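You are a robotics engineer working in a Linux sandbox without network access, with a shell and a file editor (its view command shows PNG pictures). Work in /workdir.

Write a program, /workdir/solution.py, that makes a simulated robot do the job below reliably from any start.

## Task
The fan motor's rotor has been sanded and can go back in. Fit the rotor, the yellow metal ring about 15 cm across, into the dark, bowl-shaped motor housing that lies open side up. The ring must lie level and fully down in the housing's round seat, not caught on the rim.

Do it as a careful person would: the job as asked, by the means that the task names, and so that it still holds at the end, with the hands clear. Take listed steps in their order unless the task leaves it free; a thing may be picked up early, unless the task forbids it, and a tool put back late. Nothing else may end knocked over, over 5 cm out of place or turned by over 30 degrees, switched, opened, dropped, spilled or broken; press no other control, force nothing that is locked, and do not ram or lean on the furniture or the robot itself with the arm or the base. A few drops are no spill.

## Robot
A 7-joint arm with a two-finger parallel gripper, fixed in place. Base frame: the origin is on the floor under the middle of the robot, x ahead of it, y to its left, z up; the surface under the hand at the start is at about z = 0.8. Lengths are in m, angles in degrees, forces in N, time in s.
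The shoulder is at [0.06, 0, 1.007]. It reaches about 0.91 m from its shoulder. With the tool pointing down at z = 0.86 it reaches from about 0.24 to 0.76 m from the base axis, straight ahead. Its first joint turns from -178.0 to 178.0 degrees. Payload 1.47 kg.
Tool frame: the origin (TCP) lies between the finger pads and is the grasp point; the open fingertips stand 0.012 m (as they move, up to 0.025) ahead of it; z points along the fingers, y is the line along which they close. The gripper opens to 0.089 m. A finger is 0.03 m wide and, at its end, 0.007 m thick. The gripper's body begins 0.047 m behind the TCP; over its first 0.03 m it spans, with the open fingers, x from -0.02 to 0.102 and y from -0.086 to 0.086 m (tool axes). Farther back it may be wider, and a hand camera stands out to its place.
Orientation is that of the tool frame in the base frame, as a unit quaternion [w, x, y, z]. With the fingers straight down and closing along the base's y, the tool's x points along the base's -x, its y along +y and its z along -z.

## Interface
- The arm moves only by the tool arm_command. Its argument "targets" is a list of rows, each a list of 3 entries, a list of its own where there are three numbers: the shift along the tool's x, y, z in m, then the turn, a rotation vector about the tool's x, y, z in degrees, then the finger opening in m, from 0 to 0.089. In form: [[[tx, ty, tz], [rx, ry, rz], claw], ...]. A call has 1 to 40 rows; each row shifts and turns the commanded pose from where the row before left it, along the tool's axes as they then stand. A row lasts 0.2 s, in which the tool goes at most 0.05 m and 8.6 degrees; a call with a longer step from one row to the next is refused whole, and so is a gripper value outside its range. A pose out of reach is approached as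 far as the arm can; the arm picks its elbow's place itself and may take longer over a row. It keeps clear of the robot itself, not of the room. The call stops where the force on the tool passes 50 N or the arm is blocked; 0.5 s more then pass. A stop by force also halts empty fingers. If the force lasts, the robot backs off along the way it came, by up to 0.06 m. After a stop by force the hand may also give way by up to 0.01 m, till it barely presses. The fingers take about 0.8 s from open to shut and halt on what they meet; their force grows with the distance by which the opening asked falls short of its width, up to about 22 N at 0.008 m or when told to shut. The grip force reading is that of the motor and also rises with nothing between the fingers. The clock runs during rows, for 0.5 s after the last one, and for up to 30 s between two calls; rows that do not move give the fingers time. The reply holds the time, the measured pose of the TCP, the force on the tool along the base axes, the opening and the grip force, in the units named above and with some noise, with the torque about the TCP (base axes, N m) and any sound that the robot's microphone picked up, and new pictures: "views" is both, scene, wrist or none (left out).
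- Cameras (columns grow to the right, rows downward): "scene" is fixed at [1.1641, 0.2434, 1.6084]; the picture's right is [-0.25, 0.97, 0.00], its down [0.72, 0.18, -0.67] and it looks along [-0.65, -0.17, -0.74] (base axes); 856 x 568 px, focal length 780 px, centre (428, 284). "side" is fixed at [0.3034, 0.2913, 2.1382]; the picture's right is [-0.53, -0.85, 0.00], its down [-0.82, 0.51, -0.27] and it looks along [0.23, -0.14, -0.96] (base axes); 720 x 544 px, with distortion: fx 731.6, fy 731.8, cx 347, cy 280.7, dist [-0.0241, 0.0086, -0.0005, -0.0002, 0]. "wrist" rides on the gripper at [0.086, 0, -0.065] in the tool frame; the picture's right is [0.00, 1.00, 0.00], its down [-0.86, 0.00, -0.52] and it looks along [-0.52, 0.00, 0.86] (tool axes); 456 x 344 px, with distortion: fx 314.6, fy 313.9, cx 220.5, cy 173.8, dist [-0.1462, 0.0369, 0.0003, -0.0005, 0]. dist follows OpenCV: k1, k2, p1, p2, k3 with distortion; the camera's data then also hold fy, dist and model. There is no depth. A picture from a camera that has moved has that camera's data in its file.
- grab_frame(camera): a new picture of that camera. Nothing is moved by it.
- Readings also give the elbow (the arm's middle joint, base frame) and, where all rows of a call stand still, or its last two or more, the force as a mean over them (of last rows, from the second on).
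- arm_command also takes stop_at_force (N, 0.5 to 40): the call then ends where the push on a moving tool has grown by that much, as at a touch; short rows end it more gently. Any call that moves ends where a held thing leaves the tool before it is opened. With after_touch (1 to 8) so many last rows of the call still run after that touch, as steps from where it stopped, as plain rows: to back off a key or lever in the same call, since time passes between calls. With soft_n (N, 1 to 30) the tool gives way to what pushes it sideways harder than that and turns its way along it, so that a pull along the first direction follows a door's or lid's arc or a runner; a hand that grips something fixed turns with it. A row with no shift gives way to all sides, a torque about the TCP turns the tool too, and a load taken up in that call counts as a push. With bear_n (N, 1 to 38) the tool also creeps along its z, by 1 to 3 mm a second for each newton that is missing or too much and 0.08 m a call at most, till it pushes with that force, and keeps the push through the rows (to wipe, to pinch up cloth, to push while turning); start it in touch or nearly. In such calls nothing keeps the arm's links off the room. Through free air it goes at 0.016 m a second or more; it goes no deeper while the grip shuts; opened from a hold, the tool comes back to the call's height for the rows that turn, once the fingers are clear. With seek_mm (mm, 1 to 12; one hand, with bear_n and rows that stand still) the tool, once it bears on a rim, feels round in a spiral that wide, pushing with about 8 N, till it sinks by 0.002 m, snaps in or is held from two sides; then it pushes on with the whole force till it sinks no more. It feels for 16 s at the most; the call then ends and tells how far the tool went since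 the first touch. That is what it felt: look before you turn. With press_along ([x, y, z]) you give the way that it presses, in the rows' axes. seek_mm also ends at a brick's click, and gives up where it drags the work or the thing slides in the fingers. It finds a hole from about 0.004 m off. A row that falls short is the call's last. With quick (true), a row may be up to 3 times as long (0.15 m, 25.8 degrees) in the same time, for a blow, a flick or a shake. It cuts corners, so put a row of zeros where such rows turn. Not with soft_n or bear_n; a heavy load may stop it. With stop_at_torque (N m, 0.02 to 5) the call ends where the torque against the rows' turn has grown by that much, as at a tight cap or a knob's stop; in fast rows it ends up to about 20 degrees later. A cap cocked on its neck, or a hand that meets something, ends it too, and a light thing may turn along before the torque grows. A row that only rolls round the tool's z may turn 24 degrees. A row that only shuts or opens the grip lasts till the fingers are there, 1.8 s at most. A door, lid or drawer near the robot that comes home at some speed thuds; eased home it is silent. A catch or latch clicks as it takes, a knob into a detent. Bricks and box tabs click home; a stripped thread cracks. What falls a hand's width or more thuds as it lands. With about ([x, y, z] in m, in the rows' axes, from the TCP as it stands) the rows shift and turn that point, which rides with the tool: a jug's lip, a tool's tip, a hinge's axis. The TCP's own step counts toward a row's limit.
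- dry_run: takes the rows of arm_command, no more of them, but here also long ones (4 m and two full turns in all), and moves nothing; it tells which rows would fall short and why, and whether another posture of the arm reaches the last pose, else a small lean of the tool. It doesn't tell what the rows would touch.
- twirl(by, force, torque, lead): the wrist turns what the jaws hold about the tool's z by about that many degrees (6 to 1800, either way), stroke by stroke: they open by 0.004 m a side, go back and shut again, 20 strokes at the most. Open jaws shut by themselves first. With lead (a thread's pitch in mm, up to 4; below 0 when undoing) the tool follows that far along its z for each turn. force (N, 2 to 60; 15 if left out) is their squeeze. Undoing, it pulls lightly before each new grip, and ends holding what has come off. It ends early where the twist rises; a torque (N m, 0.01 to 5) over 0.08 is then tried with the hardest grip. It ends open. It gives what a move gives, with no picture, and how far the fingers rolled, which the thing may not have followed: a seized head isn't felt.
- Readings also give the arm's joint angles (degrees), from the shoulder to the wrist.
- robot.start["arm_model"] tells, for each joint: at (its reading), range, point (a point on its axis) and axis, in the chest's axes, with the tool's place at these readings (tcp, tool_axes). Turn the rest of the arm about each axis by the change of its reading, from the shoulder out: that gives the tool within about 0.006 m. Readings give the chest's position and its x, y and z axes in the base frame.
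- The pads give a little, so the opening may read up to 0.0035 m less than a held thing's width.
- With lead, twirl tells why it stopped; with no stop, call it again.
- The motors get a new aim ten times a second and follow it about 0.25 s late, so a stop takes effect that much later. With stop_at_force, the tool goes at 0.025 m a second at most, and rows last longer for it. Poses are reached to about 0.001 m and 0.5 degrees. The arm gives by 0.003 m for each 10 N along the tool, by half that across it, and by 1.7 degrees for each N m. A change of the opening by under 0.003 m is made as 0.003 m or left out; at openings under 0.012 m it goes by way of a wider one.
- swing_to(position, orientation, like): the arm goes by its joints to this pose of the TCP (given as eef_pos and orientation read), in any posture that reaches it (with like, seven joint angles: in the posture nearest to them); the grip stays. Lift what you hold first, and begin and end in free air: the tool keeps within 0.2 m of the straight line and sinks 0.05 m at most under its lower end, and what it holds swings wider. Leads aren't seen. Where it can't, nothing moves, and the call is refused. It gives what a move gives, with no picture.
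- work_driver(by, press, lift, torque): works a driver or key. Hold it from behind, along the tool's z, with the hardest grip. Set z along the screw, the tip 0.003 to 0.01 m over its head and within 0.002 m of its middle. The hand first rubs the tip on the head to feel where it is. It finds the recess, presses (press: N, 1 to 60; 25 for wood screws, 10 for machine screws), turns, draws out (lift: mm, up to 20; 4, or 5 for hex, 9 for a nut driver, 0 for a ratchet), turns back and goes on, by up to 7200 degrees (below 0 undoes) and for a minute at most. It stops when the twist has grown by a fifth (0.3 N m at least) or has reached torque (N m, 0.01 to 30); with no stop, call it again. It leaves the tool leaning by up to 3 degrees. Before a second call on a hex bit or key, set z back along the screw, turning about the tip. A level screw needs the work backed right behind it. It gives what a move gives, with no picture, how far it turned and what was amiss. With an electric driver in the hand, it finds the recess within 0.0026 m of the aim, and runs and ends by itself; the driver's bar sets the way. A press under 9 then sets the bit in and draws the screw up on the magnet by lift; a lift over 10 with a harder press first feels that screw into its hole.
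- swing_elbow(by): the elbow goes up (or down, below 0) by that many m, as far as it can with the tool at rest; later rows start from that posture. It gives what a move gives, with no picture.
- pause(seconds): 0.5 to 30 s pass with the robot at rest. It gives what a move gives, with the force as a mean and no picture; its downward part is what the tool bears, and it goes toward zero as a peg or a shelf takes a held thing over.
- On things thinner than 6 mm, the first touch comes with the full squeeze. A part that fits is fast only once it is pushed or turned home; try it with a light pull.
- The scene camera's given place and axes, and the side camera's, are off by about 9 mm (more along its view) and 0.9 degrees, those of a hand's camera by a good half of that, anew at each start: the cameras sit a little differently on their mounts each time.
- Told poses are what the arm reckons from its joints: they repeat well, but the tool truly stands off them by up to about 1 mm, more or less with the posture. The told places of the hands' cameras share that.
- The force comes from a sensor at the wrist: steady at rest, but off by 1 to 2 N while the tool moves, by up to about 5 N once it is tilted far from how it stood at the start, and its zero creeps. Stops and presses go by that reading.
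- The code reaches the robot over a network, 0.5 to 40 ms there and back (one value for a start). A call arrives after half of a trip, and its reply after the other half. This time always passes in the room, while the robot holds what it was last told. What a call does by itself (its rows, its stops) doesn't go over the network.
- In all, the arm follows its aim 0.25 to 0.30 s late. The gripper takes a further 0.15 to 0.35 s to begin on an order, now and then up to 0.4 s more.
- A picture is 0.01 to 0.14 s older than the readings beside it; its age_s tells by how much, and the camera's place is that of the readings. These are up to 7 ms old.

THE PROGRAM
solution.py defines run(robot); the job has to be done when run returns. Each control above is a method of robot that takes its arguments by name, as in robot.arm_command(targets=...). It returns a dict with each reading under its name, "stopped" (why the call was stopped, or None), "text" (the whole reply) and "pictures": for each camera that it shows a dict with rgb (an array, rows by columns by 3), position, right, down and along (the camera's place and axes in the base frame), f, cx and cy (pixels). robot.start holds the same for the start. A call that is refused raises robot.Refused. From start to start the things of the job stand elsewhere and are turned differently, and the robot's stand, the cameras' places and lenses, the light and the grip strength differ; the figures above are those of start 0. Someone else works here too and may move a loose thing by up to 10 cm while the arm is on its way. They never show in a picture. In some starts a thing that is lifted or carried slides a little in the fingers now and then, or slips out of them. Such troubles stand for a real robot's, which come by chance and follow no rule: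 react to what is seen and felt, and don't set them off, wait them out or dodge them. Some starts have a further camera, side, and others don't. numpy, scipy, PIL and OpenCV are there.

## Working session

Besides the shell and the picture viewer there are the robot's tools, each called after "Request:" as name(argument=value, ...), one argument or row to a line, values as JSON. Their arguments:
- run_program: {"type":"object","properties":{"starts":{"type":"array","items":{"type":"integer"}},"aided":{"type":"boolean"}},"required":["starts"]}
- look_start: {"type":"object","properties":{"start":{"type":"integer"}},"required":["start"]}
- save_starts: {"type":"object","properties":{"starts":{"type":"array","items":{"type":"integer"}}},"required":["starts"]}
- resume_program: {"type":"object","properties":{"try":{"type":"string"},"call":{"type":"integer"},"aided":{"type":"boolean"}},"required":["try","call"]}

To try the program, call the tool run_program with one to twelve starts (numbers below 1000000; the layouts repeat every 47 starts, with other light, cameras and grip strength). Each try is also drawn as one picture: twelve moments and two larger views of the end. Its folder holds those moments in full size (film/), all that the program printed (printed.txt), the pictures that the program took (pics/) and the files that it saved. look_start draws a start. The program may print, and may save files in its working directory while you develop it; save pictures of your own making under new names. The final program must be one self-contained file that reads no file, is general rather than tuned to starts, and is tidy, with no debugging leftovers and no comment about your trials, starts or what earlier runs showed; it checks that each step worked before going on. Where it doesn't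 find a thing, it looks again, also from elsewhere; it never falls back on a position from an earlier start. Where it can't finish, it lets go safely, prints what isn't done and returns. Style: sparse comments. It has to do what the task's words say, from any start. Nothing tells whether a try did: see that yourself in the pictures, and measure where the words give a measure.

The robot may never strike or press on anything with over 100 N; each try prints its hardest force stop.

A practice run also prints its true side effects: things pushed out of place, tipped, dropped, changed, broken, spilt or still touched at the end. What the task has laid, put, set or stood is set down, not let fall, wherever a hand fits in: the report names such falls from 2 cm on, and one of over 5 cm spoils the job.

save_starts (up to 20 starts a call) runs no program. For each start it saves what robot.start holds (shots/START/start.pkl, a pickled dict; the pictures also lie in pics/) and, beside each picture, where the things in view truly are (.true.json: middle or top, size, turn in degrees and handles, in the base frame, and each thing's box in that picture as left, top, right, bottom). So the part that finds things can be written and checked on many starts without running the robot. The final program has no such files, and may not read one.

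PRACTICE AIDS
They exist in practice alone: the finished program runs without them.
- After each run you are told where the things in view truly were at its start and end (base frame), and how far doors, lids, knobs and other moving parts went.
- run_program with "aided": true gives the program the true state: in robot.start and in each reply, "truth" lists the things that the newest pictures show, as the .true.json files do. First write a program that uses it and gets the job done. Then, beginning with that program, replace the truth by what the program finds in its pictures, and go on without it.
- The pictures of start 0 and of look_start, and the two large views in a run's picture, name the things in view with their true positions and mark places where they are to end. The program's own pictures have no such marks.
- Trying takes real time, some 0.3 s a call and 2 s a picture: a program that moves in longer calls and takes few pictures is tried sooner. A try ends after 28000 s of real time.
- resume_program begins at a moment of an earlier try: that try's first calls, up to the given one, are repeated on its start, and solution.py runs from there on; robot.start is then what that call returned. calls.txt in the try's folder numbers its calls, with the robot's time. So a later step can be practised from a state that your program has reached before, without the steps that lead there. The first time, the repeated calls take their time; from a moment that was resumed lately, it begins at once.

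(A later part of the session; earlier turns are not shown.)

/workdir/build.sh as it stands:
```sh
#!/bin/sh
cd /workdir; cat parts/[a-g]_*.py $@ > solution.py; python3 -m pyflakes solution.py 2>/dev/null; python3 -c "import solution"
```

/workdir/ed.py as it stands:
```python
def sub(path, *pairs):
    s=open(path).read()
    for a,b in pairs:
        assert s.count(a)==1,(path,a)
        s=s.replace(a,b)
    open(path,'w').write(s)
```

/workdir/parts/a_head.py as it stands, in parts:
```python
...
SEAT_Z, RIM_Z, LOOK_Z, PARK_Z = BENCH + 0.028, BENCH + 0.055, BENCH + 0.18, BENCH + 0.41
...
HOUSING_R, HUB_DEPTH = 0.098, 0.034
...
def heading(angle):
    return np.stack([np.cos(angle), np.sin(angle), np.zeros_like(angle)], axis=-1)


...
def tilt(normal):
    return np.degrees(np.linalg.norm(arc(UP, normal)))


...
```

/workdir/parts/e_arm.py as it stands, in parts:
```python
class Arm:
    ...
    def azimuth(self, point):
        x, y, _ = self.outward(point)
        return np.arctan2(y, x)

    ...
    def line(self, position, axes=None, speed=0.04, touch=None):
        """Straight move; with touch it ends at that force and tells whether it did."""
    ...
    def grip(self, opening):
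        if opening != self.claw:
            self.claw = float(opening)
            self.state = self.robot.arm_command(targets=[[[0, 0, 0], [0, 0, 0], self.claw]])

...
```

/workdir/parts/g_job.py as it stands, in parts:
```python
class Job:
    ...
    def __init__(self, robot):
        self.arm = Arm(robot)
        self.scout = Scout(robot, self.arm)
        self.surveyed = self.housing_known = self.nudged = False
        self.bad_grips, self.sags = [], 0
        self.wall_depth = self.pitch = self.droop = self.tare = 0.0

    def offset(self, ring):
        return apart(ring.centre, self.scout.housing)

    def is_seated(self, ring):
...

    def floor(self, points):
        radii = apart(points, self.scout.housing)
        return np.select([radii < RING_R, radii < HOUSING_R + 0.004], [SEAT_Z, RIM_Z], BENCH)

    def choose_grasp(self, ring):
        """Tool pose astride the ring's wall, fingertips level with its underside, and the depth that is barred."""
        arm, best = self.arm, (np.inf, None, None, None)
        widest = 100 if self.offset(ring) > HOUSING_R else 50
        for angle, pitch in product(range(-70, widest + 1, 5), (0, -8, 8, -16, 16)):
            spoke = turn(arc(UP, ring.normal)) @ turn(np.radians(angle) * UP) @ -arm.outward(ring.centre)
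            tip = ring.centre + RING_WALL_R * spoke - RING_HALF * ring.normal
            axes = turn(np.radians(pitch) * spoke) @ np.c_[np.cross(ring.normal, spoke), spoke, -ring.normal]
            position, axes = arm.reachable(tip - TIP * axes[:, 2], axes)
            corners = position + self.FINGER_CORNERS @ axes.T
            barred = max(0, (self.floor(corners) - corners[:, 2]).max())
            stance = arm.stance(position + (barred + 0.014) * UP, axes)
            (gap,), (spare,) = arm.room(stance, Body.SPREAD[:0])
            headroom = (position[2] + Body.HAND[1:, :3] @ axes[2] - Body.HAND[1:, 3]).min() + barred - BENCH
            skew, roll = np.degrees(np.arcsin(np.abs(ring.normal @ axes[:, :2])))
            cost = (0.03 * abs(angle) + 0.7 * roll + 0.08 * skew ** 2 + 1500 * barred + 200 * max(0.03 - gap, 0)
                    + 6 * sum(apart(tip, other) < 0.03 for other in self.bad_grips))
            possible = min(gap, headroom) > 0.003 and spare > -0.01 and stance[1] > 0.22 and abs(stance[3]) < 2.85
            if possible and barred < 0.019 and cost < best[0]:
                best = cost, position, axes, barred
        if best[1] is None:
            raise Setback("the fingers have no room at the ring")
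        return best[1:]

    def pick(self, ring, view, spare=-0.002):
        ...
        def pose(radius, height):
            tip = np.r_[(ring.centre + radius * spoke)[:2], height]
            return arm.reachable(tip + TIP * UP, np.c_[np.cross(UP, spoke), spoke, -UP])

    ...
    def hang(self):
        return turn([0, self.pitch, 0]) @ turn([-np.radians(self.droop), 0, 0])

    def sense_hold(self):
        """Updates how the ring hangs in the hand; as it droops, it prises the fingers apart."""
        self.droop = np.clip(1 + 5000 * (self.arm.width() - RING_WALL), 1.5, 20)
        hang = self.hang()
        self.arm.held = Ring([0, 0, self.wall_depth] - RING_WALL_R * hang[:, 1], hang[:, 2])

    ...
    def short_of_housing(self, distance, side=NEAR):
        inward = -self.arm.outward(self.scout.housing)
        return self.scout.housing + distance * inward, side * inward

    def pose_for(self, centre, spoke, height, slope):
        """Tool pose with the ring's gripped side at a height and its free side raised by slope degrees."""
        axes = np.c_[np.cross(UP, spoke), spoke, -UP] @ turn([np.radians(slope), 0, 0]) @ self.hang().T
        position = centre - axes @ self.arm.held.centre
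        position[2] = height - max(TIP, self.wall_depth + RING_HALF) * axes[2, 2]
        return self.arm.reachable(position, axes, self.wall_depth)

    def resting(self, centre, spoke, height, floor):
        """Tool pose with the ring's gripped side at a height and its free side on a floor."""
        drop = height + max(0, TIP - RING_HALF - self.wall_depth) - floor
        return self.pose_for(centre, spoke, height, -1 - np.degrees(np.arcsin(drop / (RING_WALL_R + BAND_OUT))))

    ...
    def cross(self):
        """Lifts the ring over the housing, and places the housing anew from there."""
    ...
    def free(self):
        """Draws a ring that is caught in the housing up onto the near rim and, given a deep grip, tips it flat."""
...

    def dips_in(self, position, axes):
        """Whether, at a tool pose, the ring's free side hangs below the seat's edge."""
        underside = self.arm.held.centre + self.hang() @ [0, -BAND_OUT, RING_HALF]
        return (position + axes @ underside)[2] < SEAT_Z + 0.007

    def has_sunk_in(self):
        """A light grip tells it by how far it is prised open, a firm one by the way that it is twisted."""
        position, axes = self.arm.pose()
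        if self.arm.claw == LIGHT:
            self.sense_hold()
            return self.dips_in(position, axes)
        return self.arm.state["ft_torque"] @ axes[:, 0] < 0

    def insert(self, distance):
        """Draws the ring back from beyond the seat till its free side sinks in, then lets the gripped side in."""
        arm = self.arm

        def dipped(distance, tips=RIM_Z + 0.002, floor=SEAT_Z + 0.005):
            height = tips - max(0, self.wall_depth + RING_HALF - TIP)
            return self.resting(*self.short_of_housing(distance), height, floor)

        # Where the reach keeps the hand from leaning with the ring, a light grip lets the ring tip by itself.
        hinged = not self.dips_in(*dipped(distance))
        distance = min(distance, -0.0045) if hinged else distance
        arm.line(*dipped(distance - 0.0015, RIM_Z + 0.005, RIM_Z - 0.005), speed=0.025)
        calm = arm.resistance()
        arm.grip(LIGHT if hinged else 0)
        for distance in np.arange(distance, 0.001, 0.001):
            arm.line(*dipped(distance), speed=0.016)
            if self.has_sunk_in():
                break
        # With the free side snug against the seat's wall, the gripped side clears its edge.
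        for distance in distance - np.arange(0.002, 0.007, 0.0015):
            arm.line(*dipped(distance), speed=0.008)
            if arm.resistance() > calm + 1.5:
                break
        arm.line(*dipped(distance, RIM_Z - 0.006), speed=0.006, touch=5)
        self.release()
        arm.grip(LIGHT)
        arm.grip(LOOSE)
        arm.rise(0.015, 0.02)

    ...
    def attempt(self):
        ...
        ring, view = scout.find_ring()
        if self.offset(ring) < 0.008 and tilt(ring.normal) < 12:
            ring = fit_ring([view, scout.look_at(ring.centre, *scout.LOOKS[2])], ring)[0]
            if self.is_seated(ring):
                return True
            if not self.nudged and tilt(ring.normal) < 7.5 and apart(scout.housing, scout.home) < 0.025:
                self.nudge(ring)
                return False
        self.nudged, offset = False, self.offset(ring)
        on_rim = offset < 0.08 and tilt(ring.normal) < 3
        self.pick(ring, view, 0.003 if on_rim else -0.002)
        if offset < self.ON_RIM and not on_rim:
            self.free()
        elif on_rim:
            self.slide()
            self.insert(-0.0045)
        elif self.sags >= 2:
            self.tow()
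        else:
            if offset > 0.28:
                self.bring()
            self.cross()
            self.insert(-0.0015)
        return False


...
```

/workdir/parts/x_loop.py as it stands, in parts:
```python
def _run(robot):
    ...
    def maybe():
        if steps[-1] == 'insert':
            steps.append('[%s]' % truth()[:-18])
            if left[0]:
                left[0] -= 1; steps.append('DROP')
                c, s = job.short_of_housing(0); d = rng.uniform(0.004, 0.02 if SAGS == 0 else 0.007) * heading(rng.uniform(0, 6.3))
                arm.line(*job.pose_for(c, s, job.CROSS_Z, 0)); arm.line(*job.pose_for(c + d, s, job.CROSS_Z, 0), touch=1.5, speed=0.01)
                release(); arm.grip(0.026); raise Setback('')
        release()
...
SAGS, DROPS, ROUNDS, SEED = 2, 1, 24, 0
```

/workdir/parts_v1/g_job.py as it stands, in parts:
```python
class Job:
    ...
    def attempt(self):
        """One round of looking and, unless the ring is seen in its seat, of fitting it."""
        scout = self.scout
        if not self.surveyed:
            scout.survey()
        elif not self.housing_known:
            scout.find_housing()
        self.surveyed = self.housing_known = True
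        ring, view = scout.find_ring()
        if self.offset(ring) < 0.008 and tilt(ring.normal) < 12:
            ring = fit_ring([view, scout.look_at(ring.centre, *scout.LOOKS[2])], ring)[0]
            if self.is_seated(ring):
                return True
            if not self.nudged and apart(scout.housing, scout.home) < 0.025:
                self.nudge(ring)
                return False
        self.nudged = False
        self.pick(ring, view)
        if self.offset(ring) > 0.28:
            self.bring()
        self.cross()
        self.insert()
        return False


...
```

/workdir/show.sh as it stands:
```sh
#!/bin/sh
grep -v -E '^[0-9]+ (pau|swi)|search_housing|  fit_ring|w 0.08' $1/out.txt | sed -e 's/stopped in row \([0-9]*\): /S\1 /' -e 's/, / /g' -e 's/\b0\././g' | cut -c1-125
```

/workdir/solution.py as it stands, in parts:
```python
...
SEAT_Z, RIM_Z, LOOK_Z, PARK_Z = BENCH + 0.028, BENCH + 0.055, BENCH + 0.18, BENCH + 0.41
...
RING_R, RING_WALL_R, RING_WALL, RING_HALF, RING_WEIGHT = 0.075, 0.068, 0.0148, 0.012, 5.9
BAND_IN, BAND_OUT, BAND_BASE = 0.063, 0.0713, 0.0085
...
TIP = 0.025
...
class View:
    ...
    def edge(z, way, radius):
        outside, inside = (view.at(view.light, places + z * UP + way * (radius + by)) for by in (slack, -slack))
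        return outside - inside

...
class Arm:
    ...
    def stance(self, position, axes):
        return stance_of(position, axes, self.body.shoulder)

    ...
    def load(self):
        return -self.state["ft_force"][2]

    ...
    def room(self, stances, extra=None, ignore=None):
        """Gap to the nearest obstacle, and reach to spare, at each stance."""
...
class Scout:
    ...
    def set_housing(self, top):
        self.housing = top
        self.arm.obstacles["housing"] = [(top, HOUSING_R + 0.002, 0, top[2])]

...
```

```bash
cd /workdir && for d in runs/044_*; do echo "== $d"; cat $d/log.txt | cut -c1-150; done
```

```text
== runs/044_start0
tow => e -56 l -0 z 27 t 0 | H 577 338 y 90 
slide insert [e 1 l 0 z 8 t 7] DROP ! => e -9 l 1 z 8 t 15 | H 578 339 y 90 
free => e -45 l 2 z 27 t 0 | H 577 337 y 90 
slide insert [e 2 l 1 z 13 t 8] => e 1 l 1 z 0 t 0 | H 579 339 y 89 
SEATED e 1 l 1 z 0 t 0 | H 579 339 y 89 
== runs/044_start1
tow => e -55 l 0 z 27 t 0 | H 438 577 y  0 
slide insert [e 2 l -0 z 10 t 8] DROP ! => e -5 l -0 z 7 t 9 | H 439 575 y  1 
free => e -14 l -1 z 9 t 21 | H 438 572 y  1 
free => e -54 l 1 z 27 t 0 | H 436 570 y  0 
slide insert [e 2 l 1 z 9 t 7] => e 1 l 1 z 0 t 0 | H 438 573 y  0 
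SEATED e 1 l 1 z 0 t 0 | H 438 573 y  0 
== runs/044_start126
tow => e -57 l 1 z 27 t 0 | H 388 578 y  0 
slide insert [e 2 l -0 z 6 t 5] DROP ! => e -11 l 1 z 8 t 17 | H 386 579 y -1 
free => e -44 l -2 z 27 t 0 | H 385 577 y -1 
slide insert [e 2 l -1 z 7 t 6] => e 1 l 0 z 0 t 0 | H 385 580 y -1 
SEATED e 1 l 0 z 0 t 0 | H 385 580 y -1 
== runs/044_start130
tow => e -56 l -0 z 27 t 0 | H 438 577 y  0 
slide insert [e 1 l 0 z 8 t 7] DROP ! => e -8 l -1 z 8 t 14 | H 440 579 y -1 
free => e -44 l 0 z 27 t 0 | H 440 579 y -1 
slide insert [e 5 l 0 z 11 t 0] => e 4 l 1 z 6 t 7 | H 442 581 y -1 
nudge => e 4 l 1 z 6 t 7 | H 441 580 y -1 
!fingers have no room a => e 4 l 1 z 6 t 7 | H 441 580 y -1 
nudge => e 4 l 1 z 6 t 7 | H 440 579 y -1 
!fingers have no room a => e 4 l 1 z 6 t 7 | H 440 579 y -1 
nudge => e 4 l 1 z 6 t 7 | H 439 578 y -1 
!fingers have no room a => e 4 l 1 z 6 t 7 | H 439 578 y -1 
nudge => e 3 l 1 z 6 t 7 | H 439 578 y -1 
!fingers have no room a => e 3 l 1 z 6 t 7 | H 439 578 y -1 
nudge => e 3 l 1 z 6 t 7 | H 438 577 y -1 
!fingers have no room a => e 3 l 1 z 6 t 7 | H 438 577 y -1 
nudge => e 4 l 1 z 6 t 7 | H 436 575 y -1 
!fingers have no room a => e 4 l 1 z 6 t 7 | H 436 575 y -1 
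nudge => e 4 l 2 z 6 t 7 | H 433 574 y -2 
!fingers have no room a => e 4 l 2 z 6 t 7 | H 433 574 y -2 
nudge => e 3 l 1 z 6 t 7 | H 432 573 y -2 
!fingers have no room a => e 3 l 1 z 6 t 7 | H 432 573 y -2 
nudge => e 4 l 2 z 6 t 7 | H 431 572 y -2 
!fingers have no room a => e 4 l 2 z 6 t 7 | H 431 572 y -2 
!fingers have no room a => e 4 l 2 z 6 t 7 | H 431 572 y -2 
nudge => e 3 l 1 z 6 t 7 | H 429 570 y -2 
== runs/044_start132
tow !ring slipped out of th => 
tow => e -55 l -2 z 27 t 0 | H 438 577 y  0 
slide insert [e 2 l -1 z 12 t 7] DROP ! => e -8 l -3 z 8 t 13 | H 437 576 y  0 
free => e -13 l -6 z 10 t 24 | H 433 573 y  0 
free => e -19 l -4 z 13 t 33 | H 427 570 y  0 
free => e -40 l 9 z 27 t 11 | H 423 567 y -2 
free => e -57 l -4 z 27 t 0 | H 423 567 y -2 
slide insert [e 2 l -1 z 7 t 6] => e 1 l -1 z 0 t 0 | H 423 570 y -1 
SEATED e 1 l -1 z 0 t 0 | H 423 570 y -1 
== runs/044_start26
tow => e -58 l 0 z 27 t 0 | H 590 579 y  0 
slide insert [e 1 l 0 z 6 t 5] DROP ! => e -8 l 3 z 8 t 14 | H 593 581 y  0 
free => e -46 l 9 z 27 t 0 | H 591 577 y  0 
slide insert [e 2 l 1 z 4 t 3] => e 2 l 1 z 0 t 0 | H 593 577 y  1 
SEATED e 2 l 1 z 0 t 0 | H 593 577 y  1 
```

```bash
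cd /workdir && ./show.sh runs/044_start130 | awk '/> slide/{n++} n==2' | sed -n '1,/> let_go/p' | cut -c1-110;  ./show.sh runs/044_start130 | awk '/> insert/{n++} n==1' | sed -n '1,8p' | cut -c1-110; cat parts/d_kin.py | sed -n 1,81p
```

```text
> slide ()
121 arm 215.7 [.406 -.4667 .8832] F [-.2 -1.0 -2.9] T [.33 .06 -.02] w .0149 J3 -1 
122 arm 218.1 [.4438 -.4849 .8842] F [-.4 -.7 -4.0] T [.44 .16 .0] w .0149 J3 -1 
123 arm 221.2 [.4584 -.5259 .8881] F [-.3 -.9 -5.7] T [.46 .18 .01] w .0152 J3 -1 
124 arm 223.2 [.4586 -.5259 .8874] F [-.4 -.8 .0] T [.12 -.05 .01] w .0201 J3 -1 
125 arm 225.2 [.4581 -.5254 .8872] F [.1 -2.0 -.1] T [.27 .0 -.03] w .0149 J3 -1 
126 arm 228.3 [.4088 -.5298 .8866] F [-.5 -.8 -4.3] T [.44 .14 .01] w .0152 J3 0 
128 pic wrist ([.447 -.587 .864] 2) ([.44 -.579 .827] 0)
   search_hub ([ .4414 -.5797  .855 ] .683) .1s
> insert (-.004)
129 arm 231.2 [.4058 -.5274 .884] F [-.8 -.9 .0] T [.47 .09 .0] w .0149 J3 0 
130 arm 232.8 [.4091 -.5305 .886] F [-2.4 1.7 -.1] T [.09 -.08 -.04] w .0149 J3 -1 
131 arm 234.0 [.4093 -.5307 .8829] F [-3.1 2.7 -.3] T [-.14 -.18 -.06] w .0149 J3 -1 
132 arm 236.2 [.4089 -.5293 .8726] F [.3 -1.7 .1] T [-.25 -.28 .01] w .0152 J3 -1 
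133 pic wrist ([.445 -.585 .851] 0) ([.442 -.581 .827] 0)
134 arm 237.6 [.4091 -.5292 .8721] F [-1.0 -.3 -.1] T [.05 -.18 -.01] w .0152 J3 -1 
135 arm 239.5 [.4089 -.5295 .8711] F [-.2 -1.3 .0] T [.09 -.08 -.01] w .0201 J3 -1 
136 arm 240.9 [.409 -.5293 .8864] F [-.4 -.7 -.3] T [.09 -.06 -.01] w .0201 J3 -1 
> let_go ()
> insert (-.004)
68 arm 141.4 [.4046 -.5254 .8839] F [-.6 -.7 -2.6] T [.44 .14 .0] w .0149 J3 -1 
69 arm 143.0 [.4061 -.5274 .8853] F [-1.6 1.8 -.1] T [.0 -.15 .01] w .0149 J3 -2 
70 arm 144.1 [.406 -.5276 .8823] F [.1 -1.9 -.3] T [-.21 -.29 -.06] w .0149 J3 -2 
71 arm 145.1 [.4042 -.5239 .8812] F [.2 -1.6 -.2] T [.05 -.11 -.03] w .0152 J3 -2 
72 arm 146.8 [.4038 -.5251 .8825] F [-.3 -.4 -.3] T [.24 .03 .01] w .0149 J3 -2 
73 arm 147.8 [.4051 -.5257 .882] F [-2.3 1.2 -.1] T [.15 .05 -.05] w .0149 J3 -2 
74 arm 150.1 [.4051 -.5255 .8776] F [-1.3 -.4 2.6] T [.45 .08 -.01] w .0152 J3 1 
# A stance is a tool pose about the shoulder's upright axis:
# azimuth, distance, height, twist of the hand, and its lean as a level rotation vector.
def pose_of(stances, shoulder):
    s = np.atleast_2d(stances)
    position = shoulder * [1, 1, 0] + s[:, 1:2] * heading(s[:, 0]) + s[:, 2:3] * UP
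    lean = turn(np.c_[s[:, 4:6], np.zeros(len(s))])
    return position, turn(s[:, :1] * UP) @ lean @ turn(-s[:, 3:4] * UP) * [1, -1, -1]


def stance_of(position, axes, shoulder):
    x, y, _ = position - shoulder
    azimuth = np.arctan2(y, x)
    local = turn(-azimuth * UP) @ axes
    lean = arc(-UP, local[:, 2])
    upright = turn(-lean) @ local
    twist = -np.arctan2(upright[1, 0], upright[0, 0])
    return np.array([azimuth, np.hypot(x, y), position[2], twist, lean[0], lean[1]])


class Body:
    """The arm with its elbow straight up, wrapped in balls for clearance checks."""

    # Rows are x, y, z, radius: in the tool's axes, and from the wrist along, left of and above the forearm.
    HAND = np.array([
        [0, 0, 0.008, 0.024], [0, 0.025, -0.025, 0.027], [0, -0.025, -0.025, 0.027],
        [0, 0.04, -0.065, 0.035], [0, -0.04, -0.065, 0.035], [0, 0, -0.11, 0.05], [0, 0, -0.16, 0.048],
        [0, 0, -0.2, 0.044], [0, 0, -0.245, 0.046], [0.095, 0, -0.075, 0.035], [0.06, 0, -0.11, 0.03],
        [-0.05, 0, -0.11, 0.035]])
    SPREAD = np.array([[0, 0.05, -0.005, 0.024], [0, -0.05, -0.005, 0.024],
                       [0, 0.068, -0.05, 0.026], [0, -0.068, -0.05, 0.026]])
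    FOREARM = np.array([
        [0, 0.035, 0, 0.048], [0.04, 0.015, 0, 0.048],
        [0, -0.02, 0, 0.048], [0, -0.07, 0, 0.048], [-0.06, -0.075, 0, 0.042], [-0.11, -0.05, 0, 0.045],
        [-0.15, -0.015, 0, 0.045], [-0.19, 0, 0, 0.047], [-0.24, 0, 0, 0.05], [-0.28, 0.02, -0.02, 0.06],
        [-0.34, 0.05, -0.075, 0.065], [-0.34, -0.02, -0.075, 0.065]])

    def __init__(self, start):
        model = start["arm_model"]
        points, axes = np.array(model["point"]), np.array(model["axis"])
        self.shoulder = points[0] + start["chest position"]
        upper, fore = points[3] - points[1], points[5] - points[3]
        self.upper, self.fore = np.linalg.norm(upper), np.linalg.norm(fore)
        self.upper_bend = np.linalg.norm(arc(upper, axes[2]))
        self.fore_bend = np.linalg.norm(arc(fore, axes[4]))
        hand = np.array(model["tcp"]) - points[5]
        self.hand = hand @ axes[6]
        self.offset = np.linalg.norm(np.cross(hand, axes[6]))

    def solve(self, position, axes):
        """Joint angles, wrist points, forearm axes and the reach to spare for rows of tool poses."""
        tool = axes[..., 2]
        foot = position - self.hand * tool - self.shoulder
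        along = foot * [1, 1, 0]
        for _ in range(4):
            out = unit(along - dot(along, tool)[:, None] * tool)
            wrist = foot - self.offset * out
            span = np.linalg.norm(wrist, axis=1)
            azimuth, rise = np.arctan2(wrist[:, 1], wrist[:, 0]), np.arcsin(wrist[:, 2] / span)
            near, far = (np.arccos(np.clip((a * a + span ** 2 - b * b) / (2 * a * span), -1, 1))
                         for a, b in ((self.upper, self.fore), (self.fore, self.upper)))
            slope = rise - far - self.fore_bend
            along = np.cos(slope)[:, None] * heading(azimuth) + np.sin(slope)[:, None] * UP
        left, level = unit(np.cross(along, tool)), heading(azimuth + np.pi / 2)
        pitch = np.pi / 2 - rise - near - self.upper_bend
        joints = np.degrees(np.stack([
            azimuth, pitch, 0 * pitch, np.pi / 2 - slope - pitch,
            np.arctan2(dot(np.cross(level, left), along), dot(level, left)), np.arccos(dot(along, tool)),
            np.arctan2(dot(np.cross(out, axes[..., 0]), tool), dot(out, axes[..., 0]))], axis=1))
        forearm = np.stack([along, left, np.cross(along, left)], axis=1)
        return joints, wrist + self.shoulder, forearm, np.minimum(self.upper + self.fore - 0.004 - span, span - 0.22)

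    def balls(self, stances, extra):
        """Centres and radii of the balls at each stance, and the reach to spare."""
        position, axes = pose_of(stances, self.shoulder)
        _, wrist, forearm, spare = self.solve(position, axes)
        hand = np.vstack([self.HAND, extra])
        centres = np.concatenate([position[:, None] + hand[:, :3] @ axes.transpose(0, 2, 1),
                                  wrist[:, None] + self.FOREARM[:, :3] @ forearm], axis=1)
        return centres, np.r_[hand[:, 3], self.FOREARM[:, 3]], spare
```

```bash
cd /workdir && cat > t_ins.py <<'EOF'
import sys,re,numpy as np
def v(l): return np.array([float(x) for x in re.search(r'\[([^\]]*)\]',l).group(1).replace(',',' ').split()])
for d in sys.argv[2:]:
  L=open(d+'/out.txt').read().split('\n')
  for i in [k for k,l in enumerate(L) if l.startswith('> insert ('+sys.argv[1])]:
    hb=[k for k,l in enumerate(L) if 'search_hub' in l]
    chk=v(L[[k for k in hb if k<i][-1]])
    o=chk-[.06,0,0];o[2]=0;o/=np.linalg.norm(o);s=np.cross([0,0,1],-o)
    rows=[]
    for l in L[i+1:]:
        if l.startswith('>'): break
        if ' arm ' in l:
            p=v(l);F=v(l[l.index(' F '):]);T=v(l[l.index(' T '):]); w=float(l.split(' w ')[1].split()[0]); rows.append('%.0f/%.0f/%.1f/%.0f/%.0f'%(1e3*(p-chk)@o+60,1e3*p[2]-800,F@o,100*T@s,w*1e4-140))
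    print(d[5:8],d[14:],*rows[:-2],'| T0',rows[-1].split('/')[3])
EOF
python3 t_ins.py -0.004 runs/037_* runs/038_* runs/044_*
```

```text
037 115 -1/86/0.1/-43/7 1/83/-0.9/21/7 -1/82/1.6/45/7 -5/78/-0.4/-20/7 1/82/-1.6/-37/7 -1/74/1.1/-37/7 -1/73/0.6/-14/7 | T0 -4
037 117 -2/85/-0.0/-36/16 -1/82/-0.5/14/9 -2/82/0.5/36/9 -3/82/1.5/27/11 -4/82/-0.4/-22/9 -2/81/-2.6/-26/11 -2/77/1.2/-22/11 -2/77/1.5/-4/11 | T0 9
037 121 -3/85/0.1/-23/16 -0/83/-0.1/15/8 -2/81/1.3/24/8 -3/82/-0.8/-25/12 -2/82/-2.8/-22/12 -1/78/-1.1/-18/12 -1/78/-1.4/-15/12 | T0 2
038 126 -2/85/0.3/-39/12 0/82/0.5/34/8 -2/81/-0.2/-29/8 -0/82/-2.4/-24/8 -1/77/0.6/-7/12 -1/77/1.4/-5/12 | T0 5
038 129 -2/85/-0.2/-33/9 0/82/0.6/28/9 -1/82/1.8/50/9 -3/81/-0.8/-11/4 -1/81/-1.8/-27/9 -1/75/-2.4/-32/9 -1/75/2.3/0/11 | T0 -1
038 130 -1/87/0.4/-46/9 0/84/0.4/11/5 -0/83/2.1/40/9 -4/79/0.6/-7/5 -2/82/-1.7/-40/9 -1/75/-1.0/-37/9 -1/74/2.2/-3/9 | T0 -7
038 132 -2/84/-0.3/-35/12 1/85/0.3/15/9 -2/82/-1.0/-24/9 0/81/-0.6/-38/12 -0/75/0.5/-32/12 0/75/-0.1/-7/12 | T0 7
044 0 -1/85/0.4/-42/8 -0/82/1.2/29/4 -1/81/1.7/40/8 -2/82/0.4/-24/8 -2/81/-1.5/-41/8 -1/75/0.7/-24/8 -9/97/-0.9/-27/35 | T0 -6
044 0 -1/86/0.0/-38/12 1/83/1.6/20/8 -1/82/1.4/41/12 -2/81/2.5/29/12 -5/80/-0.6/-10/8 -1/81/-1.5/-47/8 -2/77/1.9/-50/12 -2/77/-2.1/-22/16 | T0 -3
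044 1 -2/84/-0.9/-28/13 0/82/1.1/38/7 -2/81/-1.9/-3/7 0/81/-3.1/-19/7 0/75/-0.6/-17/7 -9/99/-0.5/-32/16 | T0 10
044 1 -1/86/-1.3/-22/7 -0/83/0.1/40/7 -2/80/-0.4/53/13 -2/82/-1.5/-11/7 -2/82/-2.9/-24/7 -1/77/1.0/-26/13 -1/78/0.4/3/13 | T0 18
044 126 -2/87/0.0/-36/12 -0/81/1.4/24/8 -3/82/-1.0/-30/8 1/83/-1.5/-36/8 -1/74/2.0/1/8 -10/101/-1.2/-30/23 | T0 -4
044 126 -1/85/0.6/-47/8 -1/84/-0.6/6/4 -0/82/1.9/38/8 -3/82/0.3/-30/8 -1/82/0.4/-42/8 1/81/-1.3/-34/8 -0/73/2.3/-31/8 0/74/2.0/-20/12 | T0 3
044 130 -2/84/0.3/-44/9 0/85/-2.4/8/9 0/82/1.6/33/9 -4/81/1.4/2/12 -3/82/0.2/-22/9 -2/82/-2.3/-15/9 -2/78/-0.4/-42/12 -9/95/0.4/-32/25 | T0 -5
044 130 -3/84/0.3/-44/9 1/86/-2.7/-3/9 1/83/-4.0/22/9 0/73/1.6/36/12 0/72/-0.3/6/12 | T0 -4
044 132 -1/85/0.2/-42/12 -1/81/0.0/-36/12 2/82/-2.2/-33/12 0/77/1.7/-45/12 -9/93/0.1/-39/12 | T0 -1
044 132 -2/85/0.0/-42/15 -1/80/0.1/-28/9 1/81/-1.6/-31/9 1/75/-0.8/-30/9 1/75/-0.0/-9/12 | T0 -4
044 26 -2/88/0.1/-39/21 -3/86/-0.6/-22/24 -3/84/-1.3/-16/21 -5/83/-0.1/-13/21 -5/82/0.3/-14/21 -6/81/-0.0/-17/21 -7/82/0.3/-14/24 -8/82/0.2/-15/21 -6/82/-0.4/-21/21 -6/83/-2.3/-21/24 -5/74/-2.5/-11/17 -10/96/0.5/-17/28 | T0 -1
044 26 -4/85/-0.2/-20/21 -4/84/0.3/-8/21 -4/82/0.8/-6/10 -5/82/-0.5/-8/17 -5/81/0.9/-4/10 -7/83/-0.1/-3/17 -8/81/-0.5/-4/10 -9/82/0.4/-10/10 -6/82/-1.5/-6/10 -6/82/-1.8/-11/10 -4/74/-0.5/-0/10 | T0 5
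```

```bash
cd /workdir && python3 - <<'EOF'
from ed import sub
sub('parts/g_job.py',
('''        widest = 100 if self.offset(ring) > HOUSING_R else 50
        for angle, pitch in product(range(-70, widest + 1, 5), (0, -8, 8, -16, 16)):
''','''        angles = list(range(-70, 101 if self.offset(ring) > HOUSING_R else 51, 5))
        if self.is_caught(ring):
            angles += range(-210, -109, 5)
        for angle, pitch in product(angles, (0, -8, 8, -16, 16)):
'''),
('''    def floor(self''','''    def is_on_rim(self, ring):
        return self.offset(ring) < 0.08 and tilt(ring.normal) < 3

    def is_caught(self, ring):
        return self.offset(ring) < self.ON_RIM and not self.is_on_rim(ring)

    def floor(self'''),
('''@ axes[:, 0] < 0
''','''@ axes[:, 0] < -0.1
'''),
('''        self.nudged, offset = False, self.offset(ring)
        on_rim = offset < 0.08 and tilt(ring.normal) < 3
        self.pick(ring, view, 0.003 if on_rim else -0.002)
        if offset < self.ON_RIM and not on_rim:
            self.free()
        elif on_rim:
''','''        else:
            self.nudged = False
        self.pick(ring, view, 0.003 if self.is_on_rim(ring) else -0.002)
        if self.is_caught(ring):
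            self.free()
        elif self.is_on_rim(ring):
'''),
("            if offset > 0.28:\n","            if self.offset(ring) > 0.28:\n"))
sub('parts/x_loop.py',
('''d = rng.uniform(0.004, 0.02 if SAGS == 0 else 0.007) * heading(rng.uniform(0, 6.3))''','''d = rng.uniform(0.005, 0.014) * heading(arm.azimuth(c) + rng.uniform(-SPREAD, SPREAD))'''),
('''touch=1.5, speed=0.01)
''','''speed=0.01); arm.line(*job.pose_for(c + d, s, RIM_Z + 0.001, 1), speed=0.01)
'''),
('''arm.line(*job.pose_for(c, s, job.CROSS_Z, 0)); arm.line(*job.pose_for(c + d, s, job.CROSS_Z, 0),''','''arm.grip(0); arm.line(*job.pose_for(c, s, job.CROSS_Z, 4)); arm.line(*job.pose_for(c + d, s, job.CROSS_Z, 4),'''))
EOF
sed -i 's/^SAGS, DROPS, ROUNDS, SEED = .*/SAGS, DROPS, ROUNDS, SEED, SPREAD = 0, 2, 20, 0, 1.2/' parts/x_loop.py; ./build.sh parts/x_trace.py parts/x_loop.py
```

```text
(no output)
```

Request:
run_program(
  starts=[125,127,131,26],
  aided=true,
)

```text
start 125: the program ran to its end; ended at 632 s after 389 calls; force stops 0; side effects: none; picture: runs/045_start125/film.png
truly, at the start (base frame, m): rotor ring middle [0.051, -0.787, 0.815], turned 0.0 degrees; rotor seat of the housing top [0.438, -0.576, 0.828], turned 0.0 degrees; steel pipe stand middle [0.125, -0.576, 0.953], turned 0.0 degrees; red nozzle cap middle [0.385, -0.726, 0.939], turned 0.0 degrees; black taped joint middle [0.197, -0.665, 0.809], turned -15.0 degrees; dark motor housing middle [0.438, -0.576, 0.827], turned 0.0 degrees; red combination pliers middle [0.216, -0.693, 0.81], turned -148.0 degrees; old ball bearing middle [0.438, -0.576, 0.816], turned 0.0 degrees; white wire curl middle [0.204, -0.681, 0.804], turned 0.0 degrees; jaw of the red combination pliers middle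 [0.234, -0.699, 0.81], turned to -0.0 degrees (shut 0.0, open 32.0); tan oil bottle middle [0.385, -0.726, 0.859], turned 0.0 degrees; bare copper offcut middle [0.176, -0.708, 0.804], turned 0.0 degrees; torn cardboard scrap middle [0.194, -0.748, 0.805], turned 0.0 degrees
truly, at the end (base frame, m): rotor ring middle [0.443, -0.581, 0.84], turned -73.0 degrees; rotor seat of the housing top [0.442, -0.58, 0.828], turned 1.0 degrees; red nozzle cap middle [0.385, -0.726, 0.939], turned 0.0 degrees; tan oil bottle middle [0.385, -0.726, 0.859], turned 0.0 degrees; dark motor housing middle [0.442, -0.58, 0.827], turned 1.0 degrees; old ball bearing middle [0.442, -0.58, 0.816], turned 1.0 degrees; steel pipe stand middle [0.125, -0.575, 0.953], turned 0.0 degrees; red combination pliers middle [0.216, -0.693, 0.81], turned -148.0 degrees; jaw of the red combination pliers middle [0.234, -0.699, 0.81], turned to 0.0 degrees (shut 0.0, open 32.0); black taped joint middle [0.197, -0.665, 0.809], turned -15.0 degrees; white wire curl middle [0.204, -0.68, 0.804], turned 0.0 degrees; blue bottle cap middle [0.485, -0.887, 1.052], turned 0.0 degrees; black stator lead middle [0.365, -0.845, 0.856]; torn cardboard scrap middle [0.194, -0.748, 0.805], turned 0.0 degrees; dark grey water bottle middle [0.485, -0.887, 0.929], turned 0.0 degrees; wound stator middle [0.383, -0.873, 0.872], turned -15.0 degrees
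truly, parts that move: jaw of the red combination pliers turns from 0 (shut) to 32 (open) degrees: -0 at the start, -0 to -0 on the way, 0 at the end; jaw of the old red pliers turns from 0 (shut) to 32 (open) degrees: 0 at the start, 0 to 0 on the way, 0 at the end

start 127: the program ran to its end; ended at 320 s after 198 calls; force stops 0; side effects: none; picture: runs/045_start127/film.png
truly, at the start (base frame, m): rotor ring middle [0.787, -0.049, 0.815], turned 90.0 degrees; rotor seat of the housing top [0.576, 0.338, 0.828], turned 90.0 degrees; steel pipe stand middle [0.576, 0.025, 0.953], turned 90.0 degrees
truly, at the end (base frame, m): rotor ring middle [0.579, 0.332, 0.84], turned 84.0 degrees; rotor seat of the housing top [0.577, 0.332, 0.828], turned 88.0 degrees; red nozzle cap middle [0.726, 0.285, 0.939], turned 90.0 degrees; steel pipe stand middle [0.575, 0.025, 0.953], turned 90.0 degrees; dark motor housing middle [0.577, 0.332, 0.827], turned 88.0 degrees; tan oil bottle middle [0.726, 0.285, 0.859], turned 90.0 degrees; old ball bearing middle [0.577, 0.332, 0.816], turned 88.0 degrees; red combination pliers middle [0.693, 0.117, 0.81], turned -58.0 degrees; jaw of the red combination pliers middle [0.699, 0.134, 0.81], turned to 0.0 degrees (shut 0.0, open 32.0); black taped joint middle [0.665, 0.097, 0.809], turned 75.0 degrees; white wire curl middle [0.681, 0.104, 0.804], turned 90.0 degrees; blue bottle cap middle [0.886, 0.385, 1.052], turned 90.0 degrees; black stator lead middle [0.845, 0.265, 0.856]; torn cardboard scrap middle [0.748, 0.094, 0.805], turned 90.0 degrees; dark grey water bottle middle [0.886, 0.385, 0.929], turned 90.0 degrees; wound stator middle [0.873, 0.283, 0.872], turned 76.0 degrees
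truly, parts that move: jaw of the red combination pliers turns from 0 (shut) to 32 (open) degrees: -0 at the start, -0 to -0 on the way, 0 at the end; jaw of the old red pliers turns from 0 (shut) to 32 (open) degrees: 0 at the start, 0 to 0 on the way, 0 at the end

start 131: the program ran to its end; ended at 300 s after 184 calls; force stops 0; side effects: none; picture: runs/045_start131/film.png
truly, at the start (base frame, m): rotor ring middle [0.001, -0.787, 0.815], turned 0.0 degrees; rotor seat of the housing top [0.388, -0.576, 0.828], turned 0.0 degrees; dark motor housing middle [0.388, -0.576, 0.827], turned 0.0 degrees; old ball bearing middle [0.388, -0.576, 0.816], turned 0.0 degrees; blue rag middle [0.76, -0.341, 0.801], its own corners [[0.666, -0.459, 0.801], [0.872, -0.436, 0.801], [0.845, -0.228, 0.801], [0.645, -0.253, 0.802]], 96% lying open
truly, at the end (base frame, m): rotor ring middle [0.386, -0.576, 0.84], turned 6.0 degrees; rotor seat of the housing top [0.386, -0.577, 0.828], turned -1.0 degrees; red nozzle cap middle [0.335, -0.726, 0.939], turned 0.0 degrees; dark motor housing middle [0.386, -0.577, 0.827], turned -1.0 degrees; steel pipe stand middle [0.075, -0.576, 0.953], turned 0.0 degrees; tan oil bottle middle [0.335, -0.726, 0.859], turned 0.0 degrees; old ball bearing middle [0.386, -0.577, 0.816], turned -1.0 degrees; red combination pliers middle [0.166, -0.693, 0.81], turned -148.0 degrees; jaw of the red combination pliers middle [0.184, -0.699, 0.81], turned to 0.0 degrees (shut 0.0, open 32.0); black taped joint middle [0.147, -0.665, 0.809], turned -15.0 degrees; white wire curl middle [0.154, -0.681, 0.804], turned 0.0 degrees; blue bottle cap middle [0.435, -0.887, 1.052], turned 0.0 degrees; black stator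 lead middle [0.315, -0.845, 0.856]; torn cardboard scrap middle [0.144, -0.748, 0.805], turned 0.0 degrees; dark grey water bottle middle [0.435, -0.887, 0.929], turned 0.0 degrees; wound stator middle [0.333, -0.873, 0.872], turned -14.0 degrees
truly, parts that move: jaw of the red combination pliers turns from 0 (shut) to 32 (open) degrees: -0 at the start, -0 to -0 on the way, 0 at the end; jaw of the old red pliers turns from 0 (shut) to 32 (open) degrees: 0 at the start, 0 to 0 on the way, 0 at the end

start 26: the program ran to its end; ended at 999 s after 580 calls; force stops 0; side effects: housing was pushed out of place; picture: runs/045_start26/film.png
truly, at the start (base frame, m): rotor ring middle [0.201, -0.787, 0.815], turned 0.0 degrees; rotor seat of the housing top [0.588, -0.576, 0.828], turned 0.0 degrees; steel pipe stand middle [0.275, -0.576, 0.953], turned 0.0 degrees
truly, at the end (base frame, m): rotor ring middle [0.601, -0.571, 0.84], turned 72.0 degrees; rotor seat of the housing top [0.599, -0.571, 0.828], turned 40.0 degrees; red nozzle cap middle [0.535, -0.726, 0.939], turned 0.0 degrees; dark motor housing middle [0.599, -0.571, 0.827], turned 40.0 degrees; tan oil bottle middle [0.535, -0.726, 0.859], turned 0.0 degrees; steel pipe stand middle [0.275, -0.576, 0.953], turned 0.0 degrees; old ball bearing middle [0.599, -0.571, 0.816], turned 40.0 degrees; red combination pliers middle [0.366, -0.693, 0.81], turned -148.0 degrees; jaw of the red combination pliers middle [0.384, -0.699, 0.81], turned to 0.0 degrees (shut 0.0, open 32.0); black taped joint middle [0.347, -0.665, 0.809], turned -15.0 degrees; white wire curl middle [0.354, -0.681, 0.804], turned 0.0 degrees; blue bottle cap middle [0.635, -0.887, 1.052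], turned 0.0 degrees; black stator lead middle [0.515, -0.845, 0.856]; torn cardboard scrap middle [0.344, -0.748, 0.805], turned 0.0 degrees; dark grey water bottle middle [0.635, -0.887, 0.929], turned 0.0 degrees; wound stator middle [0.533, -0.873, 0.872], turned -14.0 degrees
truly, parts that move: jaw of the red combination pliers turns from 0 (shut) to 32 (open) degrees: -0 at the start, -0 to -0 on the way, 0 at the end; jaw of the old red pliers turns from 0 (shut) to 32 (open) degrees: 0 at the start, 0 to 0 on the way, 0 at the end
```

```bash
cd /workdir && for d in runs/045_*; do echo "== $d"; cat $d/log.txt | cut -c1-150; done
```

```text
== runs/045_start125
bring !ring slid in the finge => 
bring !ring slipped out of th => 
bring !ring slid in the finge => 
!ring is no longer wher => 
tow !ring slipped out of th => e -335 l -106 z -28 t 0 | H 438 576 y  0 
tow => e -54 l -0 z 27 t 0 | H 438 577 y  0 
slide insert [e 2 l -0 z 10 t 6] DROP ! => e 9 l 4 z 8 t 13 | H 438 578 y  0 
free => e 37 l 18 z 27 t 14 | H 439 579 y  1 
free => e 32 l 29 z 27 t 0 | H 443 573 y  1 
slide insert [e 2 l -1 z 10 t 6] DROP ! => e 2 l -5 z 7 t 7 | H 442 573 y  1 
free => e -6 l -7 z 8 t 16 | H 442 577 y  2 
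free => e -13 l -14 z 12 t 32 | H 440 576 y  2 
free => e -52 l -13 z 27 t 0 | H 438 575 y  1 
slide insert [e 1 l 0 z 9 t 6] => e 1 l 0 z 0 t 0 | H 442 580 y  1 
SEATED e 1 l 0 z 0 t 0 | H 442 580 y  1 
== runs/045_start127
bring cross insert [e 2 l -0 z 11 t 8] DROP ! => e 4 l 8 z 8 t 14 | H 580 340 y 90 
free => e 17 l 48 z 27 t 0 | H 580 341 y 90 
slide insert [e 1 l 0 z 9 t 7] DROP ! => e -7 l -4 z 8 t 13 | H 594 338 y 90 
free => e -39 l -22 z 27 t 0 | H 579 333 y 88 
slide insert [e 1 l 0 z 8 t 6] => e 2 l -1 z 0 t 0 | H 577 332 y 88 
SEATED e 2 l -1 z 0 t 0 | H 577 332 y 88 
== runs/045_start131
bring cross !ring slid in the finge => e -56 l -1 z 27 t 0 | H 388 576 y  0 
slide insert [e 2 l -1 z 4 t 4] DROP ! => e -6 l -1 z 8 t 11 | H 390 589 y  0 
free => e -46 l -13 z 27 t 0 | H 386 576 y -1 
slide insert [e 2 l -1 z 11 t 6] DROP ! => e 3 l -3 z 6 t 5 | H 386 577 y -1 
nudge => e -1 l 0 z 0 t 0 | H 386 577 y -1 
SEATED e -1 l 0 z 0 t 0 | H 386 577 y -1 
== runs/045_start26
bring cross insert [e 1 l 0 z 9 t 7] DROP ! => e 7 l -4 z 8 t 13 | H 587 579 y  0 
free => e 17 l 2 z 12 t 29 | H 591 589 y  6 
free => e 17 l 3 z 11 t 28 | H 616 556 y  6 
free => e 9 l 21 z 16 t 36 | H 611 558 y 17 
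free => e -41 l 20 z 27 t 0 | H 608 566 y 21 
slide insert [e -1 l 3 z 9 t 8] DROP ! => e -6 l 3 z 7 t 12 | H 617 577 y 22 
free => e -12 l 2 z 9 t 21 | H 590 571 y 24 
free => e -40 l -2 z 27 t 0 | H 587 565 y 25 
slide insert [e 5 l 1 z 13 t 1] => e 4 l 0 z 7 t 7 | H 591 569 y 26 
nudge => e 4 l -1 z 7 t 6 | H 588 566 y 26 
free => e 6 l 3 z 7 t 9 | H 597 564 y 26 
free => e 12 l 10 z 11 t 26 | H 600 582 y 32 
free => e 1 l 17 z 11 t 28 | H 606 567 y 40 
free => e 13 l 11 z 11 t 29 | H 612 561 y 39 
free => e 8 l 10 z 9 t 21 | H 614 555 y 37 
free => e 2 l 36 z 26 t 28 | H 597 572 y 39 
free => e -49 l 22 z 27 t 0 | H 597 570 y 40 
slide insert [e 1 l 1 z 9 t 7] => e 1 l 1 z 0 t 0 | H 599 571 y 40 
SEATED e 1 l 1 z 0 t 0 | H 599 571 y 40 
```

```bash
cd /workdir && python3 t_ins.py -0.00 runs/045_*;  ./show.sh runs/045_start26 | awk '/> slide/{n++} n==2' | sed -n '1,/> let_go/p' | cut -c1-110
```

```text
045 125 -2/86/0.1/-42/11 -0/81/-0.6/18/9 -3/81/-0.7/-44/11 0/81/-1.5/-44/11 -1/78/-0.4/-59/11 -11/95/1.4/-52/16 -2/98/0.2/-45/16 | T0 -9
045 125 -1/86/0.3/-45/11 -1/82/1.4/27/9 -2/82/1.7/32/11 -3/81/0.2/-29/9 -1/81/-1.7/-34/9 -1/78/1.8/-49/11 -10/96/0.3/-45/11 -5/97/-0.0/-45/11 | T0 -4
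045 125 -2/85/-0.1/-37/9 -0/83/-0.1/22/9 -1/82/1.7/37/11 -2/81/1.8/31/11 -5/80/-0.2/-16/9 -1/84/-1.5/-40/11 -0/82/-1.6/-28/11 1/81/-1.6/-29/9 3/81/-2.3/-33/9 3/77/1.5/-47/11 2/77/0.7/-22/11 | T0 0
045 127 -3/85/0.1/-40/9 -4/80/-0.3/-32/9 -1/82/-0.1/-38/9 -0/81/-1.2/-38/9 2/83/-0.6/-39/9 3/81/-2.4/-28/9 2/74/-1.7/-29/9 -9/92/0.3/-43/9 -0/91/-0.1/-38/9 | T0 -2
045 127 -1/85/-0.0/-40/12 -0/82/1.6/26/9 -1/82/1.9/40/12 -4/80/-2.5/-4/9 -3/83/-0.1/-35/12 -1/82/-2.9/-18/12 -3/78/-0.6/-41/12 -10/93/0.1/-30/30 -5/98/-1.2/-29/30 | T0 -1
045 127 -2/85/-0.3/-36/9 -0/82/1.7/27/9 -2/82/0.9/38/12 -2/80/-0.1/-17/9 -1/81/-2.6/-35/9 -2/75/1.3/-36/9 -1/76/1.2/-7/12 | T0 2
045 131 -0/86/-0.0/-9/8 -1/81/1.1/27/8 -1/81/-0.8/4/3 -2/82/0.1/-18/3 -1/82/-2.6/-4/3 -2/74/-2.5/6/3 -10/98/-2.7/-10/8 -3/98/-3.4/-19/8 | T0 -8
045 131 -2/85/0.9/-51/8 1/83/1.0/13/8 -3/79/-0.5/4/8 -2/82/0.0/-37/8 -1/82/-0.1/-40/8 1/82/-1.2/-39/8 -0/77/-3.3/-62/8 -10/92/0.3/-45/8 -2/96/0.0/-41/8 | T0 -8
045 26 -3/84/0.2/-42/10 -1/86/-1.6/-19/28 -2/82/0.6/-17/24 -4/82/-0.4/-16/24 -5/82/0.4/-17/24 -7/81/0.2/-26/28 -4/83/-2.4/-26/31 -4/75/-0.1/-10/31 -4/74/-1.0/-23/31 -12/92/0.1/-43/31 -4/94/-0.0/-41/31 | T0 -1
045 26 -5/85/-0.1/-41/24 -5/84/-1.4/-22/28 -2/83/-1.7/-8/21 -5/82/0.2/-15/17 -6/82/-0.6/-14/21 -6/82/-1.9/-9/21 -7/82/0.6/-9/21 -9/82/0.8/-7/21 -7/82/-2.1/-17/21 -7/81/2.0/-9/21 -7/81/1.1/-21/17 -12/93/-0.3/-37/24 -2/98/-1.5/-35/28 | T0 -3
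045 26 -4/86/0.2/-44/17 -3/82/-0.4/-20/17 -1/82/1.0/-42/10 -0/82/-1.4/-43/17 1/75/-1.9/-24/10 1/76/-2.8/-16/17 | T0 1
045 26 -4/85/0.1/-43/21 -3/86/-0.2/-7/24 -4/81/0.4/-23/17 -5/83/0.3/-7/17 -5/82/-0.0/-10/17 -7/82/-1.0/-12/21 -7/82/-1.7/-14/21 -8/82/0.0/-15/21 -7/82/-1.3/-19/21 -5/82/-2.2/-13/21 -5/79/0.4/-15/17 | T0 3
> slide ()
302 arm 502.1 [.4865 -.5066 .8825] F [.4 1.1 -1.5] T [.11 .21 .01] w .0147 J3 -6 
303 arm 504.5 [.4965 -.5466 .8825] F [.2 .1 -4.9] T [.27 .3 -.02] w .0147 J3 -5 
304 arm 507.7 [.5309 -.5689 .8872] F [.0 .4 -5.8] T [.24 .27 .0] w .0147 J3 -5 
305 arm 510.0 [.5321 -.5687 .8872] F [.3 .2 -.3] T [-.03 .04 .0] w .0203 J3 -6 
306 arm 511.1 [.5317 -.5684 .8873] F [1.0 -1.3 .1] T [.01 .18 -.02] w .0161 J3 -6 
307 arm 515.1 [.5463 -.5204 .8882] F [.3 .0 -.1] T [.29 .33 -.01] w .0157 J3 -6 
309 pic wrist ([.594 -.572 .869] 1) ([.587 -.565 .827] 0)
   search_hub ([ .5884 -.565   .855 ] .557) .2s
> insert (-.004)
310 arm 517.4 [.5449 -.5185 .8855] F [.3 .0 -.1] T [.3 .32 .0] w .0157 J3 -6 
311 arm 519.2 [.5455 -.5182 .8821] F [.0 .6 .0] T [.13 .16 .01] w .0157 J3 -6 
312 arm 521.0 [.5469 -.5202 .8816] F [1.2 -.3 -.7] T [.3 .3 .03] w .015 J3 -6 
313 arm 522.0 [.5474 -.5206 .8819] F [-.7 1.2 .1] T [.27 .34 -.01] w .0157 J3 -6 
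314 arm 524.1 [.5481 -.5217 .8749] F [-1.6 1.1 .3] T [.21 .13 -.05] w .015 J3 -6 
315 pic wrist ([.594 -.572 .853] 1) ([.59 -.569 .827] 0)
316 arm 525.4 [.5481 -.5219 .876] F [-1.7 2.2 .2] T [.13 .1 .01] w .0157 J3 -6 
317 arm 527.4 [.548 -.5213 .8743] F [.3 -.9 .0] T [.0 -.03 .0] w .0199 J3 -6 
318 arm 528.8 [.548 -.5216 .889] F [.2 .2 .1] T [-.04 .03 -.01] w .0203 J3 -6 
> let_go ()
```

```bash
cd /workdir && python3 - <<'EOF'
from ed import sub
sub('parts/g_job.py',
('''    def dips_in(self, position, axes):
        """Whether, at a tool pose, the ring's free side hangs below the seat's edge."""
        underside = self.arm.held.centre + self.hang() @ [0, -BAND_OUT, RING_HALF]
        return (position + axes @ underside)[2] < SEAT_Z + 0.007
''','''    def above_seat(self, position, axes):
        """Height of the ring's free side over the seat at a tool pose."""
        underside = self.arm.held.centre + self.hang() @ [0, -BAND_OUT, RING_HALF]
        return (position + axes @ underside)[2] - SEAT_Z
'''),
("return self.dips_in(position, axes)","return self.above_seat(position, axes) < 0.007"),
("hinged = not self.dips_in(*dipped(distance))","hinged = self.above_seat(*dipped(distance)) > 0.004"))
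EOF
./build.sh parts/x_trace.py
python3 - <<'EOF'
import pickle,numpy as np
from solution import *
class R: pass
for s,h in ((0,[.576,.338]),(1,[.438,-.576]),(26,[.588,-.576])):
    r=R(); r.start=pickle.load(open(f'shots/{s}/start.pkl','rb')); j=Job(r); j.scout.set_housing(np.r_[h,.855])
    out=[]
    for wd in (.013,.017,.021):
      for w in (.0149,.0157,.017):
        j.arm.state=dict(r.start,gripper_width=w); j.wall_depth=wd; j.sense_hold()
        height=RIM_Z+.002-max(0,wd+RING_HALF-TIP)
        out.append(round(1e3*j.above_seat(*j.resting(*j.short_of_housing(-.0045),height,SEAT_Z+.005)),1))
    print(s,*out)
EOF
```

```text
0 2.7 2.8 2.8 2.6 2.7 2.7 2.6 2.7 2.7
1 2.7 2.8 2.8 2.6 2.7 2.7 2.6 2.7 2.7
26 30.2 20.7 5.8 26.1 16.5 2.7 21.9 12.3 2.7
```

```bash
cd /workdir && python3 - <<'EOF'
import pickle,numpy as np
from solution import *
class R: pass
for s,h in ((0,[.576,.338]),(0,[.586,.345]),(1,[.388,-.576]),(26,[.588,-.576]),(26,[.58,-.565])):
    r=R(); r.start=pickle.load(open(f'shots/{s}/start.pkl','rb')); j=Job(r); j.scout.set_housing(np.r_[h,.855])
    out=[]
    for wd in (.013,.017,.021):
      for w in (.0149,.0157,.017):
        j.arm.state=dict(r.start,gripper_width=w); j.wall_depth=wd; j.sense_hold()
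        height=RIM_Z+.002-max(0,wd+RING_HALF-TIP)
        out.append(round(1e3*j.arm.room(j.arm.stance(*j.resting(*j.short_of_housing(-.0045),height,SEAT_Z+.005)))[1][0],1))
    print(s,*out)
EOF
```

```text
0 106.5 125.3 156.0 114.2 133.3 164.4 121.9 141.3 172.9
0 94.7 113.5 144.2 102.3 121.4 152.5 110.1 129.5 161.0
1 61.9 80.8 111.4 69.6 88.7 119.8 77.4 96.8 128.3
26 0.0 0.0 1.2 0.1 0.1 3.6 0.1 0.1 12.1
26 0.4 0.4 8.6 0.3 0.3 16.9 0.1 0.0 25.4
```

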